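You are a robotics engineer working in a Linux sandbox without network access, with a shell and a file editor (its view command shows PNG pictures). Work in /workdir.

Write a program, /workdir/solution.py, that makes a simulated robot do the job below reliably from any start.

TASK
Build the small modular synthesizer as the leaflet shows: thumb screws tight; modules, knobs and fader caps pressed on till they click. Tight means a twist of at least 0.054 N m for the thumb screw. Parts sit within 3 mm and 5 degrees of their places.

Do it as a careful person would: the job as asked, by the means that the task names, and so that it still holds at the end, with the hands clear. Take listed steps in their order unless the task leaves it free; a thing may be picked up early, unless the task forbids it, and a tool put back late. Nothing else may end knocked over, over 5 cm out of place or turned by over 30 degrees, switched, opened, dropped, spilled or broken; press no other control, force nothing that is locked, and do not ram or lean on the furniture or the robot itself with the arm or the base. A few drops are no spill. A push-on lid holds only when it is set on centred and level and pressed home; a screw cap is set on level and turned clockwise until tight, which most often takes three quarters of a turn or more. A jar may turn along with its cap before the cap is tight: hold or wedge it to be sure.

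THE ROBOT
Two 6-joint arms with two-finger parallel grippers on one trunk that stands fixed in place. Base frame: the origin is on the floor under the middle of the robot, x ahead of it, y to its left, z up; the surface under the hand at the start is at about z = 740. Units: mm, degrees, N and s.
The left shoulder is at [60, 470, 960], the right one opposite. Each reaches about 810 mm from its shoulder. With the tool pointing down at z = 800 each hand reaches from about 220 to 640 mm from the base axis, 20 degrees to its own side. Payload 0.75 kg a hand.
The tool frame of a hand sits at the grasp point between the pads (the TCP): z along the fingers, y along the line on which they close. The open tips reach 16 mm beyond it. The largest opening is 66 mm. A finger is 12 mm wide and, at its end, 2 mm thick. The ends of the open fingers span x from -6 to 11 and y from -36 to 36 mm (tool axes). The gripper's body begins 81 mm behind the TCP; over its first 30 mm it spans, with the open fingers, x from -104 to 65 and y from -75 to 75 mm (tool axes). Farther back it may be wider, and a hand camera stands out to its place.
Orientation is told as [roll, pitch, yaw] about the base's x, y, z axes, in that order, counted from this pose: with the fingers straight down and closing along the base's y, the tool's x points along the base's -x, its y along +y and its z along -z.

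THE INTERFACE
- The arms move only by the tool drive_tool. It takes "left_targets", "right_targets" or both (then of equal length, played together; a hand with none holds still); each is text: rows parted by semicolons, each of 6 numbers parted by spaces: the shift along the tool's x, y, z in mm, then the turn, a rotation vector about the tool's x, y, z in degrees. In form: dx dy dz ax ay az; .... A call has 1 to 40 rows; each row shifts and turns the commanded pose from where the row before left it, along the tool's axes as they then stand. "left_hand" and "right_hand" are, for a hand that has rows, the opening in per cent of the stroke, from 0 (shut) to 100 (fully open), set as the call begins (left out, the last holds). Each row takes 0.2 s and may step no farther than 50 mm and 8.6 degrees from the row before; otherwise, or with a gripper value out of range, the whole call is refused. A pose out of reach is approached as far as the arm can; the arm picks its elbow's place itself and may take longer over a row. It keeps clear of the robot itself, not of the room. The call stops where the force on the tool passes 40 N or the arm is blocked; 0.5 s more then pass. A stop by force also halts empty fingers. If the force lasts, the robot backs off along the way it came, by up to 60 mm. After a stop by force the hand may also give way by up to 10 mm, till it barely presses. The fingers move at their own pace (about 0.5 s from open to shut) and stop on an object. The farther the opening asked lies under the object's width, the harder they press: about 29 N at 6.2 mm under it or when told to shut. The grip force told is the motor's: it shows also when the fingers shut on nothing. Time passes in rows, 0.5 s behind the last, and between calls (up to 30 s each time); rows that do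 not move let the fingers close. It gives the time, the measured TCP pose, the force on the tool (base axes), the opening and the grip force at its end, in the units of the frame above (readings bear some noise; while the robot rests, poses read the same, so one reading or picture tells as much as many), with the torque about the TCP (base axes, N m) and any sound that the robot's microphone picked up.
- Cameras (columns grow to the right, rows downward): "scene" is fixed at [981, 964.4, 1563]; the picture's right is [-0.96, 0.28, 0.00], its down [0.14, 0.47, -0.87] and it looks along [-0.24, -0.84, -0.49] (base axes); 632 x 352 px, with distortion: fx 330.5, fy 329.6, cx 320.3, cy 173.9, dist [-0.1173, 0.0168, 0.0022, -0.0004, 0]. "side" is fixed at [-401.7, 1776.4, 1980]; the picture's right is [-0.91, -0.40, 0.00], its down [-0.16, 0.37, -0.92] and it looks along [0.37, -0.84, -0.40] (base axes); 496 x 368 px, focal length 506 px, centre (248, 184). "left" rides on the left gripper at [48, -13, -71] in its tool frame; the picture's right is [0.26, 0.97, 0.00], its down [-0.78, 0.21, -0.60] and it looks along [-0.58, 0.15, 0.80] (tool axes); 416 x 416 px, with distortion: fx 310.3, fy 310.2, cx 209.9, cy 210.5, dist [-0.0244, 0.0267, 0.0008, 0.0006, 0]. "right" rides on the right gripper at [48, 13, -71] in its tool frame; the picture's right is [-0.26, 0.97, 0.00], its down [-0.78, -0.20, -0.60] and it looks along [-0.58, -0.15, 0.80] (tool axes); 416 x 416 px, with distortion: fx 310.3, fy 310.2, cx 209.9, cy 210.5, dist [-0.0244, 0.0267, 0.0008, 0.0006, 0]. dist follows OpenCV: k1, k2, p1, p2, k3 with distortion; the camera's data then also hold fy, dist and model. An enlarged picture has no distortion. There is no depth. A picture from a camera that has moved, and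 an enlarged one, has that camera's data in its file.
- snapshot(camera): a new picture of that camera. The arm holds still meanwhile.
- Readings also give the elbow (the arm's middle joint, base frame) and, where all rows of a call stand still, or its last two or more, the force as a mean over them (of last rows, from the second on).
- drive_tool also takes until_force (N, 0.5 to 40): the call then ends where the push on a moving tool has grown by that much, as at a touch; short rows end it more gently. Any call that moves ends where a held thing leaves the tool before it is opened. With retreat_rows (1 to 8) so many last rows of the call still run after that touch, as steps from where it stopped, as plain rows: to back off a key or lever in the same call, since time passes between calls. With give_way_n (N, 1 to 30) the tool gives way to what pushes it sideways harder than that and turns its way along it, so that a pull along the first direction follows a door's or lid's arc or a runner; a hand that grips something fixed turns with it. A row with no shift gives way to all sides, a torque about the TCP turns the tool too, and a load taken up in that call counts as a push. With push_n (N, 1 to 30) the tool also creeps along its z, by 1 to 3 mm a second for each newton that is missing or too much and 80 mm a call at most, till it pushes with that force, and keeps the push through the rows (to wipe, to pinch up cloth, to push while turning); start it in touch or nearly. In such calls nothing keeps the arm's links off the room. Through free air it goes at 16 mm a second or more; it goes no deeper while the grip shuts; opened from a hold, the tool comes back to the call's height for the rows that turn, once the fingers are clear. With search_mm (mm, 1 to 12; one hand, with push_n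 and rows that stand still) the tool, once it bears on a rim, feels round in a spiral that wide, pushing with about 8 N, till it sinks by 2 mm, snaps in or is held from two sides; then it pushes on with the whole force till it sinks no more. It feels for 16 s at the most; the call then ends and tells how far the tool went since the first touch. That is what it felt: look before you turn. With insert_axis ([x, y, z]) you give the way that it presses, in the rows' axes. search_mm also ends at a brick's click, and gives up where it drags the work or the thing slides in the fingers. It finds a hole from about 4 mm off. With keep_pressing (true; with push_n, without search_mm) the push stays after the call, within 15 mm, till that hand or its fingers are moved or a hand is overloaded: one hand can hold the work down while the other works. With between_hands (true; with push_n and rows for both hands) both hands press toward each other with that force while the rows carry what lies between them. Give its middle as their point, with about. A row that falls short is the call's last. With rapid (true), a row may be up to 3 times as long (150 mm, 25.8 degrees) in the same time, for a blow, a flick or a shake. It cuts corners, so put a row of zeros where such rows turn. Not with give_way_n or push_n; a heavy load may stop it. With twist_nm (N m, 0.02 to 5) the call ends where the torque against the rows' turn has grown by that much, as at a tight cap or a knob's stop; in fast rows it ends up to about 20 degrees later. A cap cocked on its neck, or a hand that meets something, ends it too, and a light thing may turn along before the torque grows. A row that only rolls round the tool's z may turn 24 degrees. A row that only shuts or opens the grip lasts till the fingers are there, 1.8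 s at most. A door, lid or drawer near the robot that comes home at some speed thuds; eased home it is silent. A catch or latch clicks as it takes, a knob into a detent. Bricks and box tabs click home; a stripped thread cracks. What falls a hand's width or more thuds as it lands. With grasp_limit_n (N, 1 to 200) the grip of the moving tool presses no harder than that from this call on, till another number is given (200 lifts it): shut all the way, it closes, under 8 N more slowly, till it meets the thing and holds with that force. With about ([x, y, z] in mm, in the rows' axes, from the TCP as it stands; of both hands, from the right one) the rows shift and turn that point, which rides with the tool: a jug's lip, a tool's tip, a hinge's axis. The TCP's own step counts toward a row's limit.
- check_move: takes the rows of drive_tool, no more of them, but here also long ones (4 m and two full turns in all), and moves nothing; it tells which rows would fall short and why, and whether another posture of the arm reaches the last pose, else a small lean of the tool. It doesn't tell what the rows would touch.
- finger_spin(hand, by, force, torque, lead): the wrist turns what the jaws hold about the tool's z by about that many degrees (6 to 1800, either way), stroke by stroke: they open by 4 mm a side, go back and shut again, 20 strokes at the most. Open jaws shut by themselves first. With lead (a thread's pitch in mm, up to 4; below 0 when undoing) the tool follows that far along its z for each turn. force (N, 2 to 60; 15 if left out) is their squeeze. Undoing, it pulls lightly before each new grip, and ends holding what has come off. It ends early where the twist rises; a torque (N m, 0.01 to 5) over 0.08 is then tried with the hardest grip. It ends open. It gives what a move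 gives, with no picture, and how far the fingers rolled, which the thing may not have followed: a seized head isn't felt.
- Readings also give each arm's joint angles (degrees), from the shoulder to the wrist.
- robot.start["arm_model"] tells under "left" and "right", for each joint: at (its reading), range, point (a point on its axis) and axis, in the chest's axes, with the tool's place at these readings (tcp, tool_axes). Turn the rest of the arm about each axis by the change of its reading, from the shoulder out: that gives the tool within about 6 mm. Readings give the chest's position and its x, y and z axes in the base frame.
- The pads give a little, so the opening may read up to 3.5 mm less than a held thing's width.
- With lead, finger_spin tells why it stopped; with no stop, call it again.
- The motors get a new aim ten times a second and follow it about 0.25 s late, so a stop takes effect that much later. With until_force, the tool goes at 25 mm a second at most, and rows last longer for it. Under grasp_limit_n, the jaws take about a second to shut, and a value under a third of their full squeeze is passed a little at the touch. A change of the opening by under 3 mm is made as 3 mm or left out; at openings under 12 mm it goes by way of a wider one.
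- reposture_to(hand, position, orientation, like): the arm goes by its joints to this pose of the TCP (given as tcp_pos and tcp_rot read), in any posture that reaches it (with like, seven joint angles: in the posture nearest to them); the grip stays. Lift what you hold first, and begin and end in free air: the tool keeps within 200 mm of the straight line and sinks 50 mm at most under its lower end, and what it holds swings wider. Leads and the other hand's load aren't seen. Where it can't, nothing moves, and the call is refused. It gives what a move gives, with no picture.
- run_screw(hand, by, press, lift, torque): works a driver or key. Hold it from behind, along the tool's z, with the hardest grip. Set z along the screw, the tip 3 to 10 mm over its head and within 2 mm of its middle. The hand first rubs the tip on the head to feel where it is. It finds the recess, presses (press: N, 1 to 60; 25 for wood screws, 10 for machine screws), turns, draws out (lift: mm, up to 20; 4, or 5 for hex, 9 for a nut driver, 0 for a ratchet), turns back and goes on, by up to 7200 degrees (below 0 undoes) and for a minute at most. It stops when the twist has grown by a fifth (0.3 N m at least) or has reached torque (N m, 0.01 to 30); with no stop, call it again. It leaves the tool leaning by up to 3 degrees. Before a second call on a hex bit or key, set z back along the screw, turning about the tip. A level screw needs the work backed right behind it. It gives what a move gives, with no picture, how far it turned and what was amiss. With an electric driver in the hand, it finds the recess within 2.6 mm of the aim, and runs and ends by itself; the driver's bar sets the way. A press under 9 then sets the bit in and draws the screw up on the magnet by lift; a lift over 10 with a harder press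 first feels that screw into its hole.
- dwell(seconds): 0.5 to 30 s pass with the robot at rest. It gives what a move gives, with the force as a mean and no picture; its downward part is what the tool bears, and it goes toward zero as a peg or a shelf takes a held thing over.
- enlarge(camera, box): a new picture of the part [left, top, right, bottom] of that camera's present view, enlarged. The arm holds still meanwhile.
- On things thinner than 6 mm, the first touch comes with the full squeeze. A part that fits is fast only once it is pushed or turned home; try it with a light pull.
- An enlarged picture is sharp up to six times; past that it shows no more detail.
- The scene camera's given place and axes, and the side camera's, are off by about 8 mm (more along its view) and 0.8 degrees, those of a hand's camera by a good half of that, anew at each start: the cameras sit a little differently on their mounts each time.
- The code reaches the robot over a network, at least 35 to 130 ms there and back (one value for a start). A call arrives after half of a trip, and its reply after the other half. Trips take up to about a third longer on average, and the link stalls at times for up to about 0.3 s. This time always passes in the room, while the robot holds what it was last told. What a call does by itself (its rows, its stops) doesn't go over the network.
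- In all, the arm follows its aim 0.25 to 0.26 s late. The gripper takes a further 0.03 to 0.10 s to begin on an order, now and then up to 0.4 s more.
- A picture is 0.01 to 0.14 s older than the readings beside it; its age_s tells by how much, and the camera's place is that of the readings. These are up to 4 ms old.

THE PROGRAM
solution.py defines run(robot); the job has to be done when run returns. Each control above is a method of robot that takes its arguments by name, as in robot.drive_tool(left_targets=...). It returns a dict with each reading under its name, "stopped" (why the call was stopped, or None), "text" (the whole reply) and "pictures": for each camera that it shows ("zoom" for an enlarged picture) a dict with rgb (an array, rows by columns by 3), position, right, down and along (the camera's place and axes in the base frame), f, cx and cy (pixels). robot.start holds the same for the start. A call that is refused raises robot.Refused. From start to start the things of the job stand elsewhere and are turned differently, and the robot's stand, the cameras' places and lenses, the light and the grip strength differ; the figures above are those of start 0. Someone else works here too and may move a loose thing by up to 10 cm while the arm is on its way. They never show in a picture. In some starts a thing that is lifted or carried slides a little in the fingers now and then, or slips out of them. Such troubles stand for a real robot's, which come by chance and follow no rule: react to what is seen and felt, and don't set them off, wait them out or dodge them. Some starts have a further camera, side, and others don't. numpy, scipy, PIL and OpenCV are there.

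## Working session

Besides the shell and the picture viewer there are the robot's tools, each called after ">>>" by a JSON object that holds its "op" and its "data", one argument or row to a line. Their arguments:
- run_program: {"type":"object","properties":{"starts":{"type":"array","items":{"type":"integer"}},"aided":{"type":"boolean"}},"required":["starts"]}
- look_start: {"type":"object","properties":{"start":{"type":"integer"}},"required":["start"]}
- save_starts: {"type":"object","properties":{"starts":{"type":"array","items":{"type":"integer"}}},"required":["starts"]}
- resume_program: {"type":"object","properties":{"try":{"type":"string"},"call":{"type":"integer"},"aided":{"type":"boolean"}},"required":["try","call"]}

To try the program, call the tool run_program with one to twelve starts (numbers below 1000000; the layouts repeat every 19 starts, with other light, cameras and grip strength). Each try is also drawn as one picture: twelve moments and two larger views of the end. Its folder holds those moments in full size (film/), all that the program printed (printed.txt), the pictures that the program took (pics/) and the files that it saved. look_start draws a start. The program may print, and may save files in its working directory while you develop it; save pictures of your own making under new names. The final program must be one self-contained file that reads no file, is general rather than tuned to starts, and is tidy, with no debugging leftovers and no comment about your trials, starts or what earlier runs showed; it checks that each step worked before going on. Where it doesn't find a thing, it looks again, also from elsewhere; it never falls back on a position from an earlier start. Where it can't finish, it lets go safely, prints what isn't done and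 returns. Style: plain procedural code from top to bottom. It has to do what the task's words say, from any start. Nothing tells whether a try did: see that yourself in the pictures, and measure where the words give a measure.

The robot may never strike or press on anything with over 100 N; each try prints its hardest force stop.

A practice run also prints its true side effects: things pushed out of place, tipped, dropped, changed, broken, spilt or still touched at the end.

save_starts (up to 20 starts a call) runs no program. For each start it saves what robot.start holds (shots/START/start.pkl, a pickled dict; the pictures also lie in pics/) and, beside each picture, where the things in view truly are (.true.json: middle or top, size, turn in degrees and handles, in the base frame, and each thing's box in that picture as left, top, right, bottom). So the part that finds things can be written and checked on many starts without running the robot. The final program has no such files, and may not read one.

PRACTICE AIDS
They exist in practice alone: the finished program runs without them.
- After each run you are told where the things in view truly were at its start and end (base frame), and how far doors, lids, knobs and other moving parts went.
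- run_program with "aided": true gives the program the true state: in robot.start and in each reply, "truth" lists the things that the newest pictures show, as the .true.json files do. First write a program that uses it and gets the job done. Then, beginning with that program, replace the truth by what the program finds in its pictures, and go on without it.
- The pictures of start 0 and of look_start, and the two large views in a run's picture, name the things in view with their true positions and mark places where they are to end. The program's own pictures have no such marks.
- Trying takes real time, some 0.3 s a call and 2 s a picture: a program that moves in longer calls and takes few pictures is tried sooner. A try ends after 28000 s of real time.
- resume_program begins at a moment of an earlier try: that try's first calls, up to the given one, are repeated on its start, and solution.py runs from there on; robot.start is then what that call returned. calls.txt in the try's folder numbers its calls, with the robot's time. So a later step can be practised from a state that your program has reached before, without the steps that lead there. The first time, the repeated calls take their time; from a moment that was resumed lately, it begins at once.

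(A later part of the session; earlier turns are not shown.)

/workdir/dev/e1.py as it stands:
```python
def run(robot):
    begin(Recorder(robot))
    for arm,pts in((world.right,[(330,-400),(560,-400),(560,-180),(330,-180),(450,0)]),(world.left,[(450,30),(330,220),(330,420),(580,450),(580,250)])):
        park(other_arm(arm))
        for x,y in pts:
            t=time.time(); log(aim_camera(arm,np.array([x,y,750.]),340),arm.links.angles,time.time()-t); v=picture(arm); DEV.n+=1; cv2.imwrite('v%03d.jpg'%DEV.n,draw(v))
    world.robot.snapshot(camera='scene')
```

>>> {"op": "run_program", "data": {
  "starts": [21],
  "aided": true
}}

```text
start 21: the program ran to its end; ended at 26 s after 23 calls; force stops 0; side effects: none; picture: runs/011_start21/film.png
truly, at the start (base frame, mm): small synthesizer case middle [520.0, 35.0, 762.0], turned -74.0 degrees; walnut cheek middle [538.0, -255.0, 772.0], turned 0.0 degrees; walnut cheek middle [680.0, -263.0, 768.0], turned 104.0 degrees; oscillator module middle [428.0, 328.0, 773.0], turned 1.0 degrees; filter module middle [561.0, 331.0, 773.0], turned 1.0 degrees; envelope module middle [625.0, 333.0, 773.0], turned 1.0 degrees; mixer module middle [359.0, 327.0, 773.0], turned 1.0 degrees; output module middle [497.0, 330.0, 773.0], turned 1.0 degrees; thumb screw middle [505.0, -213.0, 755.0], turned -9.0 degrees; thumb screw middle [475.0, -219.0, 763.0], turned -90.0 degrees; thumb screw middle [504.0, -248.0, 755.0], turned 55.0 degrees; thumb screw middle [475.0, -291.0, 763.0], turned -90.0 degrees; thumb screw middle [503.0, -337.0, 755.0], turned 42.0 degrees; red topped knob middle [356.0, -322.0, 757.0], turned 177.0 degrees; red topped knob middle [430.0, -284.0, 757.0], turned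 43.0 degrees; blue topped knob middle [571.0, -256.0, 757.0], turned -166.0 degrees
truly, at the end (base frame, mm): small synthesizer case middle [520.0, 35.0, 762.0], turned -74.0 degrees; walnut cheek middle [538.0, -255.0, 772.0], turned 0.0 degrees; walnut cheek middle [680.0, -263.0, 768.0], turned 104.0 degrees; oscillator module middle [428.0, 328.0, 773.0], turned 1.0 degrees; filter module middle [561.0, 331.0, 773.0], turned 1.0 degrees; envelope module middle [625.0, 333.0, 773.0], turned 1.0 degrees; mixer module middle [359.0, 327.0, 773.0], turned 1.0 degrees; output module middle [497.0, 330.0, 773.0], turned 1.0 degrees; thumb screw middle [503.0, -337.0, 755.0], turned 42.0 degrees; red topped knob middle [356.0, -322.0, 757.0], turned 177.0 degrees; red topped knob middle [430.0, -284.0, 757.0], turned 43.0 degrees; yellow topped knob middle [420.0, -330.0, 757.0], turned -90.0 degrees; green fader cap middle [346.0, -371.0, 749.0], turned -97.0 degrees; green fader cap middle [420.0, -230.0, 757.0], turned -90.0 degrees; module holder middle [494.0, 330.0, 757.0], turned 1.0 degrees; knob board middle [480.0, -255.0, 750.0], turned -90.0 degrees
```

```bash
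cd /workdir && ls && ls runs/011_start21 && cat runs/011_start21/log.txt | head -80
```

```text
build.py
dev
lsthings.py
m.py
pics
runs
shots
solution.py
src
start0
v
calls.pkl
calls.txt
film
film.png
log.txt
pics
printed.txt
solution.py
v001.jpg
v002.jpg
v003.jpg
v004.jpg
v005.jpg
v006.jpg
v007.jpg
v008.jpg
v009.jpg
v010.jpg
   2.4    . l 9 [326.8 419.3 962.2] lag [-0.22 -0.41  0.2   0.72 -0.22 -0.24] F [ 7. -1.  1.] w 66.0 0.1
   4.0    . r 5 [ 341.2 -400.1  999.8] lag [ 0.06 -1.37  1.36  0.17  0.04  0.12] F [9. 1. 0.] w 66.0 0.0
   4.0 True [  3.83   2.62 100.47  13.86  98.76  18.52] 1.4518702030181885
   6.5    . r 8 [ 548.8 -405.4  985.8] lag [ 0.09  0.73 -2.73 -0.18  0.25  0.73] F [-13.  -0.  -2.] w 66.0 0.1
   6.5 True [-4.02 28.   66.59 26.98 88.18 69.72] 2.131499767303467
   8.4    . r 6 [ 557.6 -190.8  997. ] lag [ 0.26  0.98 -0.82  0.2  -0.    0.38] F [-15.  -5.  -4.] w 66.0 0.1
   8.4 True [19.9  36.87 49.41 25.39 83.63 94.32] 1.8087241649627686
  10.3    . r 6 [ 342.1 -175.8  996.8] lag [-0.13 -1.92  1.52  0.71  0.75 -0.66] F [11.  6.  1.] w 66.0 0.0
  10.3 True [32.97 10.53 90.52 25.56 82.69 64.43] 1.677609920501709
  12.3    . r 6 [444.   -9.5 986.2] lag [-0.01  0.55 -2.   -0.17  0.34  0.43] F [-11. -11.  -4.] w 66.0 0.0
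  12.3 True [ 43.19  37.4   50.39  20.19  74.3  115.8 ] 1.5872471332550049
  15.2    . r 11 [ 328.3 -416.   957.6] lag [-0.14 -0.55 -0.6  -1.23  1.51 -0.26] F [9. 2. 2.] w 66.0 0.0
  18.2    . l 11 [444.8  37.5 988.9] lag [ 0.04  0.53 -1.24 -0.56  0.52 -0.63] F [-12.   9.  -4.] w 66.0 0.0
  18.2 True [ -40.09   35.6    52.91  -22.82   77.9  -102.34] 2.7636168003082275
  20.2    . l 6 [336.8 221.6 998.5] lag [-0.12 -0.78  0.18  0.38  0.54 -0.15] F [ 8. -4.  1.] w 66.0 0.0
  20.2 True [-26.46   2.64 101.14 -27.61  79.16 -65.85] 1.6386263370513916
  22.1    . l 6 [331.7 423.6 998.9] lag [-0.48 -0.52  0.11  0.59 -0.4  -0.53] F [ 8.  2. -0.] w 66.0 0.1
  22.1 True [  9.74 -10.23 115.56 -25.08  85.08 -50.84] 1.7912418842315674
  24.3    . l 7 [569.1 454.9 990.6] lag [-0.26  0.52 -1.05  0.11 -0.8  -0.08] F [-10.  -1.  -1.] w 66.0 0.1
  24.3 True [  9.01  22.48  74.67 -26.71  74.67 -90.9 ] 1.970268726348877
  26.0    . l 5 [577.3 253.6 993.6] lag [ 0.38 -0.07  0.53 -0.35 -0.26  0.04] F [-12.   2.  -2.] w 66.0 0.0
  26.0 True [ -14.24   29.1    63.39  -23.3    72.31 -104.6 ] 1.6755259037017822
```

```bash
cd /workdir && wc -l src/*.py dev/devlib.py dev/e1.py && cat src/00_head.py src/10_geometry.py src/20_parts.py
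```

```text
   13 src/00_head.py
  194 src/10_geometry.py
   77 src/20_parts.py
  128 src/30_frames.py
  140 src/40_vision.py
  104 src/50_motion.py
  124 src/55_paths.py
   32 dev/devlib.py
    7 dev/e1.py
  819 total
"""Builds the small modular synthesizer: cheeks, modules, thumb screws, knobs and fader caps.

Every thing is modelled by a few solids. Their edges are fitted to the pictures of the hand cameras,
which tells where the things are and how far the arms' readings are off. Grasps are planned on that model.
"""
import itertools
from types import SimpleNamespace as Record

import cv2
import numpy as np
from scipy.spatial.distance import cdist
from scipy.spatial.transform import Rotation

# ---------------------------------------------------------------- poses

DEG = np.pi / 180
X, Y, Z = np.eye(3)
inv = np.linalg.inv
norm = np.linalg.norm


def unit(v):
    return v / np.maximum(norm(v, axis=-1, keepdims=True), 1e-9)


def turn(vector):
    """The rotation matrix of a rotation vector in degrees."""
    return cv2.Rodrigues(np.asarray(vector, float) * DEG)[0]


def turn_of(R):
    """The rotation vector, in degrees, of a rotation or a pose (or of a stack of them)."""
    return Rotation.from_matrix(R[..., :3, :3]).as_rotvec(degrees=True)


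def angle_between(a, b):
    return np.arccos(np.clip(np.sum(unit(a) * unit(b), -1), -1, 1)) / DEG


def pose(R=np.eye(3), at=(0, 0, 0)):
    T = np.zeros(np.broadcast_shapes(np.shape(R)[:-2], np.shape(at)[:-1]) + (4, 4))
    T[..., :3, :3], T[..., :3, 3], T[..., 3, 3] = R, at, 1
    return T


def shifted(T, by):
    return pose(at=by) @ T


def nudged(T, step):
    """T shifted by step[:3] and turned about its own origin by step[3:]."""
    return pose(turn(step[3:]) @ T[:3, :3], T[:3, 3] + step[:3])


def step_between(A, B):
    """The step that nudges pose A to pose B."""
    return np.r_[B[:3, 3] - A[:3, 3], turn_of(B[:3, :3] @ A[:3, :3].T)]


def apply(T, points):
    """Points (or one point) carried by a pose, or by each pose of a stack."""
    points = np.asarray(points, float)
    if points.ndim == 1:
        return T[..., :3, :3] @ points + T[..., :3, 3]
    return points @ np.swapaxes(T[..., :3, :3], -1, -2) + T[..., None, :3, 3]


def about(axis, degrees):
    """Rotations about coordinate axis 0, 1 or 2, for one angle or an array of angles."""
    a = np.asarray(degrees, float) * DEG
    i, j = (axis + 1) % 3, (axis + 2) % 3
    R = np.zeros(a.shape + (3, 3))
    R[..., axis, axis] = 1
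    R[..., i, i] = R[..., j, j] = np.cos(a)
    R[..., j, i], R[..., i, j] = np.sin(a), -np.sin(a)
    return R


def heading(v):
    return np.arctan2(v[..., 1], v[..., 0]) / DEG


# ---------------------------------------------------------------- solids

PAINT = {
    'table': (170, 140, 95), 'board': (92, 104, 116), 'walnut': (104, 74, 62), 'beech': (165, 140, 100),
    'black': (44, 45, 48), 'hole': (25, 25, 25), 'rail': (165, 170, 178), 'steel': (165, 165, 165),
    'pcb': (48, 92, 62), 'holder': (95, 102, 112), 'finger': (42, 42, 44), 'mat': (80, 82, 90),
    'red': (172, 62, 58), 'blue': (58, 92, 160), 'yellow': (195, 168, 58), 'green': (62, 130, 80),
    'white': (200, 200, 195), 'mirror': (85, 80, 70), 'paper': (165, 163, 158),
}
PAINTS = list(PAINT)
PAINT_RGB = np.array(list(PAINT.values()), float)
BLOCK_FACES = [(0, 1, 3, 2), (4, 6, 7, 5), (0, 4, 5, 1), (2, 3, 7, 6), (0, 2, 6, 4), (1, 5, 7, 3)]
BLOCK_EDGES = [(a, a | bit) for a in range(8) for bit in (1, 2, 4) if not a & bit]


def box(paint, xs, ys, zs, blur=0.15):
    """A block. blur tells, in mm, how well a picture's edges follow its own; None: not at all."""
    corners = np.array(list(itertools.product(sorted(xs), sorted(ys), sorted(zs))), float)
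    return {'paint': paint, 'corners': corners, 'radius': 0, 'blur': blur}


def rod(paint, x, y, radius, zs, blur=0.15):
    return {**box(paint, span(x, 2 * radius), span(y, 2 * radius), zs, blur), 'radius': radius}


def wedge(paint, low, high, blur=0.15):
    """A block that tapers between two sections, each (xs, ys, z)."""
    corners = [(sorted(xs)[i], sorted(ys)[j], z) for i in (0, 1) for j in (0, 1) for xs, ys, z in (low, high)]
    return {'paint': paint, 'corners': np.array(corners, float), 'radius': 0, 'blur': blur}


def span(middle, size):
    return middle - size / 2, middle + size / 2


def edge_marks(solid):
    """Rows of point, direction and radius along a solid's edges; a radius marks a rod's outline."""
    corners, radius, marks = solid['corners'], solid['radius'], []

    def along(a, b, offset=0):
        count = int(np.clip(1.6 * norm(b - a) ** 0.55, 0, 40)) if norm(b - a) > 2.5 else 0
        marks.extend([*(a + (b - a) * (i + 1) / (count + 1)), *unit(b - a), offset] for i in range(count))

    if radius:
        low, high = corners[::2].mean(0), corners[1::2].mean(0)
        for end in (low, high) if high[2] - low[2] > 0.5 else (high,):
            for R in about(2, np.linspace(0, 360, 2 * int(4 + radius), endpoint=False)):
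                marks.append([*(end + radius * R[:, 0]), *R[:, 1], 0])
        along(low, high, radius)
        along(low, high, -radius)
    else:
        flat = corners[1, 2] - corners[0, 2] < 0.5
        for a, b in BLOCK_EDGES:
            if a % 2 or not flat:
                along(corners[a], corners[b])
    return marks


def shape(solids):
    """Solids gathered in arrays: their faces as planes and their edges as marks."""
    corners = np.array([s['corners'] for s in solids])
    quads = corners[:, BLOCK_FACES]
    normals = unit(np.cross(quads[:, :, 2] - quads[:, :, 0], quads[:, :, 3] - quads[:, :, 1]))
    centre = corners.mean(1)
    marks = [m + [i, s['blur']] for i, s in enumerate(solids) if s['blur'] for m in edge_marks(s)]
    return {'corners': corners, 'normals': normals, 'offsets': np.sum(normals * quads.mean(2), -1),
            'centre': centre, 'extent': norm(corners - centre[:, None], axis=-1).max(1),
            'radius': np.array([s['radius'] for s in solids], float),
            'paint': np.array([PAINTS.index(s['paint']) for s in solids]),
            'marks': np.array(marks, float).reshape(-1, 9)}


def scenery(placed):
    """The solids of (shape, pose) pairs, all in one frame."""
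    pieces = []
    for owner, (form, T) in enumerate(placed):
        normals, count = form['normals'] @ T[:3, :3].T, len(form['paint'])
        pieces.append({'normals': normals, 'offsets': form['offsets'] + normals @ T[:3, 3],
                       'centre': apply(T, form['centre']), 'axis': np.tile(T[:3, 2], (count, 1)),
                       'owner': np.full(count, owner), 'index': np.arange(count),
                       'extent': form['extent'], 'radius': form['radius'], 'paint': form['paint']})
    return {key: np.concatenate([piece[key] for piece in pieces]) for key in pieces[0]}


def cast(scene, eye, rays):
    """For unit rays from eye: the distance to the first solid, that solid (or -1) and its normal."""
    towards = scene['centre'] - eye
    ahead = rays @ towards.T
    ray, solid = np.nonzero(np.sum(towards ** 2, 1) - np.maximum(ahead, 0) ** 2 < scene['extent'] ** 2)
    normals = scene['normals'][solid]
    slope = np.einsum('nij,nj->ni', normals, rays[ray]) + 1e-12
    reach = (scene['offsets'] - scene['normals'] @ eye)[solid] / slope
    entries = np.where(slope < 0, reach, -1e9)
    face, rows = entries.argmax(1), np.arange(len(ray))
    enter, leave, normal = entries[rows, face], np.where(slope > 0, reach, 1e9).min(1), normals[rows, face]
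    k = np.flatnonzero((scene['radius'][solid] > 0) & (enter < leave))
    axis, start, way = scene['axis'][solid[k]], -towards[solid[k]], rays[ray[k]]
    start, way = (v - axis * np.sum(v * axis, 1, keepdims=True) for v in (start, way))
    a, b = np.sum(way ** 2, 1) + 1e-12, np.sum(way * start, 1)
    inside = b * b - a * (np.sum(start ** 2, 1) - scene['radius'][solid[k]] ** 2)
    root = np.sqrt(np.maximum(inside, 0))
    near = (-b - root) / a
    normal[k] = np.where((near > enter[k])[:, None], unit(start + way * near[:, None]), normal[k])
    enter[k] = np.maximum(enter[k], near)
    leave[k] = np.where(inside > 0, np.minimum(leave[k], (root - b) / a), -1e9)
    hits = np.flatnonzero((enter < leave) & (enter > 0))
    hits = hits[np.argsort(-enter[hits])]
    depth, first, facing = np.full(len(rays), 1e5), np.full(len(rays), -1), np.tile(Z, (len(rays), 1))
    depth[ray[hits]], first[ray[hits]], facing[ray[hits]] = enter[hits], solid[hits], normal[hits]
    return depth, first, facing


def clearance(scene, points, limit=30.0):
    """About how far each point is from the nearest solid, up to limit."""
    flat = points.reshape(-1, 3)
    point, solid = np.nonzero(cdist(flat, scene['centre']) < scene['extent'] + limit)
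    beyond = np.einsum('nij,nj->ni', scene['normals'][solid], flat[point]) - scene['offsets'][solid]
    k = np.flatnonzero(scene['radius'][solid] > 0)
    radial = norm(np.cross(flat[point[k]] - scene['centre'][solid[k]], scene['axis'][solid[k]]), axis=1)
    beyond[k, 0], beyond[k, 1:4] = radial - scene['radius'][solid[k]], -1e3
    gaps = np.full(len(flat), limit)
    np.minimum.at(gaps, point, norm(np.maximum(beyond, 0), axis=1) + np.minimum(beyond.max(1), 0))
    return gaps.reshape(points.shape[:-1])


# ---------------------------------------------------------------- the things

TABLE_TOP = 740.0
RAIL_TOP, PANEL, SHAFT_TOP, SCREW_Y = 44.0, 2.4, 15.0, -57.0
MODULES = {  # width, place along the case, places of the shafts; in the leaflet's order
    'red': (60, -98, (20, -14)), 'blue': (46, -44, (20, -14)), 'yellow': (50, 5, (20,)),
    'green': (46, 54, (22, -14)), 'white': (50, 103, (4,)),
}
RACK_HOLES = [(-5, y, 21) for y in (-72, -36, 0, 36, 72)]
SIGNS = (-1, 1)


def spot(paint, x, y, radius, z, blur=0.15):
    return rod(paint, x, y, radius, (z, z + 0.02), blur)


def case_solids():
    solids = [box('black', (-149, 149), (-70, 70), (0, 8), 0.5), box('pcb', (-125, 125), (-7, 43), (8, 22), 0.4)]
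    for s in SIGNS:
        solids += [box('rail', (-132.3, 132.3), (50 * s, 70 * s), (RAIL_TOP - 0.02, RAIL_TOP)),
                   box('mirror', (-132.3, 132.3), (50 * s, 70 * s), (32, RAIL_TOP - 0.02), None),
                   box('black', (-132.3, 132.3), (50 * s, 70 * s), (8, 32), None),
                   box('black', (128 * s, 132.3 * s), (-50, 50), (8, RAIL_TOP - 0.1), None)]
        solids += [rod('beech', 141 * s, 45 * t, 2.9, (8, 24.6), 0.4) for t in SIGNS]
    for _, x, _ in MODULES.values():
        solids += [spot('hole', x, SCREW_Y, 1.8, RAIL_TOP), box('white', span(x, 31.2), span(20.1, 17.2), (22, 30.2), 0.25),
                   box('mirror', span(x, 24), span(20.1, 10), (30.2, 30.22), 0.25)]
    return solids


def board_solids():
    solids = [box('board', (-144.7, 144.7), (-99.7, 99.7), (0, 9), 0.4), box('walnut', (-17, 7), (-95, 95), (9, 21))]
    solids += [spot('hole', x, y, 2, z) for x, y, z in RACK_HOLES]
    return solids + [box('beech', (x + 9 * s, x + 15 * s), (35 * t, 55 * t), (9, 18.8), 0.4)
                     for x in (58, 118) for s in SIGNS for t in SIGNS]


def holder_solids():
    return [box('holder', (-164.5, 164.5), (-69.6, 69.6), (0, 7.5), 0.7)] + [
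        box('holder', (-164.5, 164.5), (52 * s, 66 * s), (7.5, 33.6), 0.5) for s in SIGNS]


def module_solids(colour):
    width, _, shafts = MODULES[colour]
    solids = [box(colour, span(0, width + 0.3), (-64, 64), (-PANEL, 0)), spot('hole', 0, SCREW_Y, 2.4, 0, 0.4),
              box('black', (-13.4, 13.4), (47.8, 58.2), (0, 17.4), 0.5),
              box('black', span(0, width - 8), (-46, 46), (-14, -PANEL), None),
              box('black', (-11.5, 11.5), (15.5, 24.5), (-24, -14), None)]
    for s in SIGNS:
        solids += [spot('rail', 13 * s, -38, 4, 2.3, 0.25), spot('hole', 13 * s, -38, 1.45, 2.32, 0.25)]
    return solids + [rod('steel', 0, y, 2.4, (2, SHAFT_TOP), 0.8) for y in shafts]


def knob_solids(colour):
    return [rod('black', 0, 0, 8.7, (-8, 7.4), 0.4), rod(colour, 0, 0, 7.9, (7.6, 8.05)), spot('hole', 0, 0, 3, -8.02, None)]


def finger_solids(s):
    return [wedge('finger', ((-20.5, 18.6), (5.25 * s, 25.2 * s), -36), ((-1.8, 8.2), (0.1 * s, 2.2 * s), 16.3), 0.1),
            wedge('finger', ((-30, 27), (8 * s, 42 * s), -81), ((-20.5, 18.6), (5.25 * s, 25.2 * s), -36), None),
            box('finger', (0, 27), (7 * s, 40 * s), (-81, -43), None)]


SHAPES = {
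    'table': shape([box('table', (-1000, 2000), (-1500, 1500), (-40, 0), None)]),
    'case': shape(case_solids()), 'board': shape(board_solids()), 'holder': shape(holder_solids()),
    'cheek': shape([box('walnut', (-7.85, 7.85), (-69.6, 69.6), (-22.9, 22.8), 0.35)]
                   + [spot('hole', 0, 45 * s, 3.3, -22.92, 0.4) for s in SIGNS]),
    'screw': shape([rod('steel', 0, 0, 6.8, (-5.5, 5), 0.35), rod('steel', 0, 0, 4, (-8.5, -5.5), 0.35),
                    rod('steel', 0, 0, 1.6, (-18, -8.5), 0.35), spot('rail', 0, 0, 6.2, 5.48, 0.4)]),
    'cap': shape([box('green', (-6, 6), (-9, 9), (-8, 7.8), 0.35), box('white', (-0.8, 0.8), (-8, 8), (7.8, 8), 0.2),
                  box('hole', (-3, 3), (-3, 3), (-8.02, -8), 0.3)]),
    **{colour + ' module': shape(module_solids(colour)) for colour in MODULES},
    **{colour + ' knob': shape(knob_solids(colour)) for colour in MODULES if colour != 'green'},
    **{f'finger {s}': shape(finger_solids(s)) for s in SIGNS},
}
```

```bash
cd /workdir && cat src/30_frames.py src/40_vision.py
```

```text
# ---------------------------------------------------------------- what is known, and how well
# Each thing and each link of an arm is a frame: a pose in its parent's axes with six unknowns.
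# world.doubt is the covariance of all these unknowns.

world = Record(robot=None, frames=[], things=[], arms=[], doubt=None)


def new_frame(name, parent, T, doubt, **more):
    count = 6 * len(world.frames)
    frame = Record(name=name, slot=slice(count, count + 6), parent=parent, pose=T, offsets=None, **more)
    world.frames.append(frame)
    world.doubt = np.pad(world.doubt, (0, 6))
    loosen(frame, doubt)
    return frame


def new_thing(kind):
    thing = new_frame(kind, None, pose(), 0, family=kind.split()[-1], shape=SHAPES[kind], known=False, support=None)
    world.things.append(thing)
    return thing


def loosen(frame, doubt):
    world.doubt[frame.slot, frame.slot] += np.diag(np.ones(6) * np.square(doubt))


def placed(frame):
    """The frame's pose in the base frame."""
    return pose() if frame is None else placed(frame.parent) @ frame.pose


def put(thing, T, doubt, parent=None):
    """Takes the thing to be at T (base frame) and to move with parent from now on."""
    thing.parent, thing.pose, thing.known = parent, inv(placed(parent)) @ T, True
    world.doubt[thing.slot] = world.doubt[:, thing.slot] = 0
    loosen(thing, doubt)


def rides_on(frame, carrier):
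    return frame is not None and (frame is carrier or rides_on(frame.parent, carrier))


def known_things(but=()):
    return [thing for thing in world.things if thing.known and not any(rides_on(thing, other) for other in but)]


def scene_of(things):
    return scenery([(thing.shape, placed(thing)) for thing in things])


def twists(frame):
    """How the frame moves with each unknown: the shift at the base's origin and the turn in radians."""
    out = np.zeros((6, len(world.doubt)))
    while frame is not None:
        above = placed(frame.parent)
        R = above[:3, :3]
        if frame.offsets is None:
            out[:, frame.slot] = np.block([[R, np.cross(apply(above, frame.pose[:3, 3]), R.T).T * DEG], [0 * R, R * DEG]])
        else:
            _, points, axes = linkage(frame.angles + frame.offsets)
            out[:, frame.slot] = np.c_[np.cross(apply(above, points), axes @ R.T), axes @ R.T].T * DEG
        frame = frame.parent
    return out


def belief():
    return [(frame.parent, frame.pose, frame.offsets) for frame in world.frames], world.doubt.copy()


def restore(saved, step=None):
    """Goes back to a saved belief, and from there by a step in all unknowns."""
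    world.doubt = saved[1].copy()
    for frame, state in zip(world.frames, saved[0]):
        frame.parent, frame.pose, frame.offsets = state
        if step is not None and frame.offsets is None:
            frame.pose = nudged(frame.pose, step[frame.slot])
        elif step is not None:
            frame.offsets = frame.offsets + step[frame.slot]
            frame.pose = linkage(frame.angles + frame.offsets)[0]


# ---------------------------------------------------------------- the arms' linkage

UPPER_ARM, FOREARM, HAND = np.array([59.55, 0, 300]), 300.0, 199.7
FLANGE = np.array([[0, 0, 1.0], [0, 1, 0], [-1, 0, 0]])
POINTING_DOWN = np.diag([-1.0, 1, -1])


def linkage(q):
    """The tool's pose seen from the shoulder, and a point and the direction of each joint's axis."""
    q = np.moveaxis(np.asarray(q, float), -1, 0)
    waist = about(2, q[0])
    elbow = waist @ about(1, q[1]) @ UPPER_ARM
    forearm = waist @ about(1, q[1] + q[2] - 90) @ about(0, q[3])
    wrist = elbow + FOREARM * forearm[..., 0]
    hand = forearm @ about(1, q[4]) @ about(0, q[5])
    return (pose(hand @ FLANGE, wrist + HAND * hand[..., 0]),
            np.array([0 * elbow, 0 * elbow, elbow, wrist, wrist, wrist]),
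            np.array([waist[..., 2], waist[..., 1], waist[..., 1], forearm[..., 0], forearm[..., 1], hand[..., 0]]))


def jacobian(q, point=(0, 0, 0)):
    """The shift of a point of the tool and the tool's turn for one degree of each joint."""
    T, points, axes = linkage(q)
    return np.c_[np.cross(axes, apply(T, point) - points) * DEG, axes].T


def joint_angles(T):
    """The inverse of linkage; the elbow's angle is nan where T is out of reach."""
    wrist = T[..., :3, 3] - HAND * T[..., :3, 2]
    far, upper, crank = norm(wrist, axis=-1), norm(UPPER_ARM), heading(UPPER_ARM[::-2])
    at_shoulder, at_elbow = (np.arccos(np.clip(c, -1, 1)) / DEG for c in (
        (upper ** 2 + far ** 2 - FOREARM ** 2) / (2 * upper * far), (far ** 2 - upper ** 2 - FOREARM ** 2) / (2 * upper * FOREARM)))
    q = [heading(wrist), angle_between(wrist, Z) - at_shoulder - crank, at_elbow + crank]
    M = np.swapaxes(about(2, q[0]) @ about(1, q[1] + q[2] - 90), -1, -2) @ T[..., :3, :3] @ FLANGE.T
    return np.stack([q[0], q[1], np.where(at_elbow > 0, q[2], np.nan), np.arctan2(M[..., 1, 0], -M[..., 2, 0]) / DEG,
                     np.arccos(np.clip(M[..., 0, 0], -1, 1)) / DEG, np.arctan2(M[..., 0, 1], M[..., 0, 2]) / DEG], -1)


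def angles_for(arm, T):
    """What the joints read when the tool truly is at T."""
    return joint_angles(inv(arm.base.pose) @ T) - arm.links.offsets


def tool_at(arm, q):
    return arm.base.pose @ linkage(q + arm.links.offsets)[0]


# ---------------------------------------------------------------- fitting the model to a picture

def view_of(arm, picture):
    """A picture without distortion, with what is needed to relate it to the model."""
    K = np.array([[picture['f'], 0, picture['cx'] - 0.5], [0, picture.get('fy', picture['f']), picture['cy'] - 0.5], [0, 0, 1]])
    rgb = np.ascontiguousarray(picture['rgb'])
    size = rgb.shape[1::-1]
    if 'dist' in picture:
        maps = cv2.initUndistortRectifyMap(K, np.array(picture['dist'], float), None, K, size, cv2.CV_32FC1)
        rgb = cv2.remap(rgb, *maps, cv2.INTER_CUBIC, borderMode=cv2.BORDER_REPLICATE)
    return Record(arm=arm, focal=np.diag(K)[:2], middle=K[:2, 2], size=np.array(size), camera=placed(arm.camera),
                  rgb=cv2.GaussianBlur(rgb.astype(np.float32), (0, 0), 0.7))


def project(view, points):
    local = (points - view.camera[:3, 3]) @ view.camera[:3, :3]
    return local[..., :2] / np.maximum(local[..., 2:], 1e-3) * view.focal + view.middle


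def rays_of(view, pixels):
    return unit((pixels - view.middle) / view.focal @ view.camera[:3, :2].T + view.camera[:3, 2])


def in_picture(view, pixels, border=3):
    return np.all((pixels > border) & (pixels < view.size - 1 - border), -1)


def colours_at(image, pixels):
    """The image's values at a two-dimensional array of pixels."""
    return cv2.remap(image, pixels.astype(np.float32), None, cv2.INTER_LINEAR, borderMode=cv2.BORDER_REPLICATE)


def shaded(paint, facing):
    light = np.where(paint == PAINTS.index('finger'), 0.8, 0.58 + 0.42 * np.clip(facing[:, 2], -0.3, 1))
    return PAINT_RGB[paint] * light[:, None]


def visible_edges(view, things, fitted):
    """The marks of the fitted things that should show in the view, with the colours on their two sides."""
    scene, eye, rows = scene_of(things), view.camera[:3, 3], []
    for owner, thing in enumerate(things):
        T, marks = placed(thing), thing.shape['marks'][:None if thing in fitted else 0]
        rows.append(np.c_[apply(T, marks[:, :3]), marks[:, 3:6] @ T[:3, :3].T, marks[:, 6:], np.full(len(marks), owner)])
    rows = np.concatenate(rows)
    across = np.cross(rows[:, 3:6], unit(rows[:, :3] - eye))
    rows[:, :3] += unit(across) * rows[:, 6:7]
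    rows = rows[(norm(across, axis=1) > 0.2) & in_picture(view, project(view, rows[:, :3]))]
    point, direction, solid, owner = rows[:, :3], rows[:, 3:6], rows[:, 7].astype(int), rows[:, 9].astype(int)
    across, pixel = unit(np.cross(direction, point - eye)), project(view, point)
    depth, first, facing = cast(scene, eye, unit(np.r_[point - 0.1 * across, point + 0.1 * across] - eye))
    colours = shaded(scene['paint'][first], facing).reshape(2, -1, 3)
    first, depth = first.reshape(2, -1), depth.reshape(2, -1)
    own = (scene['owner'][first] == owner) & (scene['index'][first] == solid)
    shows = (own.any(0) & (first.min(0) >= 0) & (depth.min(0) > norm(point - eye, axis=1) - 1.5)
             & (norm(np.log(colours[1] / colours[0]), axis=1) > 0.3))
    normal = unit(project(view, point + 0.1 * direction) - pixel)[:, ::-1] * [-1, 1]
    scale = 10 * np.sum((project(view, point + 0.1 * across) - pixel) * normal, 1)
    edges = dict(point=point, across=across, pixel=pixel, normal=normal * np.sign(scale)[:, None], scale=abs(scale),
                 behind=colours[0], beyond=colours[1], owner=owner, solid=solid, blur=rows[:, 8])
    return Record(**{name: values[shows] for name, values in edges.items()})


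def find_edges(view, edges, reach):
    """For each mark, the offsets and strengths of up to three like edges within its reach, in pixels."""
    steps = np.arange(-int(reach.max()) - 2, int(reach.max()) + 3)
    pixels = edges.pixel[:, None] + steps[:, None] * edges.normal[:, None]
    along = edges.normal[:, None, ::-1] * [-1.5, 1.5]
    profile = sum(colours_at(view.rgb, pixels + k * along) for k in (-1, 0, 1)) / 3
    change = np.log(edges.beyond / edges.behind)
    change = unit(change - 0.75 * change.mean(1, keepdims=True)) / unit(edges.behind + edges.beyond)
    slope = np.einsum('nsc,nc->ns', profile[:, 2:] - profile[:, :-2], change) / 2
    light = cv2.blur(norm(profile, axis=2), (9, 1), borderType=cv2.BORDER_REPLICATE)[:, 2:-2] + 25
    before, here, after = slope[:, :-2], slope[:, 1:-1], slope[:, 2:]
    strength = np.where((here > before) & (here >= after) & (abs(steps[2:-2]) <= reach[:, None]), here / light, 0)
    strength[strength < np.maximum(0.03, 0.35 * strength.max(1, keepdims=True))] = 0
    offset = steps[2:-2] + 0.5 * (before - after) / np.minimum(before - 2 * here + after, -1e-6) * (strength > 0)
    best = np.argsort(-strength, 1)[:, :3]
    return np.take_along_axis(offset, best, 1), np.take_along_axis(strength, best, 1)


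def fit(view, fitted, widest=40):
    """Updates all unknowns from the edges of the fitted things, and notes how many of each one's were found."""
    saved, things = belief(), known_things()
    values, vectors = np.linalg.eigh(world.doubt)
    root = vectors[:, values > 1e-7] * np.sqrt(values[values > 1e-7])
    guess, edges = np.zeros(root.shape[1]), None
    for thing in fitted:
        thing.support = None
    for share in (3, 1.3, 0.5, 0):
        view.camera = placed(view.arm.camera)
        edges = visible_edges(view, things, fitted)
        if len(edges.owner) < 6:
            return restore(saved)
        motion = np.c_[edges.across, np.cross(edges.point, edges.across)] * edges.scale[:, None]
        effect, camera = np.zeros((len(motion), len(guess))), twists(view.arm.camera)
        for owner in np.unique(edges.owner):
            effect[edges.owner == owner] = motion[edges.owner == owner] @ ((twists(things[owner]) - camera) @ root)
        noise = np.hypot(0.4, edges.blur * edges.scale)
        reach = np.clip(np.minimum(share * norm(effect, axis=1), share * widest / 3), 1.5 + 3 * noise, None)
        offset, strength = find_edges(view, edges, reach)
        offset += (effect @ guess)[:, None]
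        _, solid, marks = np.unique(100 * edges.owner + edges.solid, return_inverse=True, return_counts=True)
        for narrowing in 0.6 * 0.65 ** np.arange(7):
            width = np.hypot(2 * noise, narrowing * reach)
            misses = offset - (effect @ guess)[:, None]
            best = np.arange(len(width)), np.argmax(np.sqrt(strength) / (1 + (misses / width[:, None]) ** 2) ** 2, 1)
            weight = (strength[best] > 0) * (2 / width / (1 + (misses[best] / width) ** 2)) ** 2 / (1 + marks[solid] / 20)
            information = np.eye(len(guess)) + (effect.T * weight) @ effect
            guess = np.linalg.solve(information, effect.T @ (weight * offset[best]))
        restore(saved, root @ guess)
    world.doubt, view.camera = root @ np.linalg.solve(information, root.T), placed(view.arm.camera)
    found = (strength[best] > 0) & (abs(misses[best]) < 0.3 + 2 * noise)
    plainness = np.minimum(norm(np.log(edges.beyond / edges.behind), axis=1), 1)
    for owner in np.unique(edges.owner):
        if plainness[edges.owner == owner].sum() > 10:
            things[owner].support = np.average(found, weights=plainness * (edges.owner == owner))
    view.edges, view.found = edges, found  # dev
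    return None


def poorly_seen(things, limit=0.5):
    return [thing for thing in things if thing.support is not None and thing.support < limit]


def observe(view, widest=40):
    """Fits all known things. One that doesn't match may have been nudged; if not, it is left out."""
    saved, things = belief(), known_things()
    fit(view, things, widest)
    doubted, missing = poorly_seen(things), []
    for _ in range(2 if doubted else 0):
        restore(saved)
        for thing in doubted:
            if thing not in missing and thing.family != 'finger':
                loosen(thing, (3, 3, 0.3, 0.5, 0.5, 3))
        fit(view, [thing for thing in things if thing not in missing], widest)
        missing = poorly_seen(doubted, 0.6)
        if not missing:
            break
```

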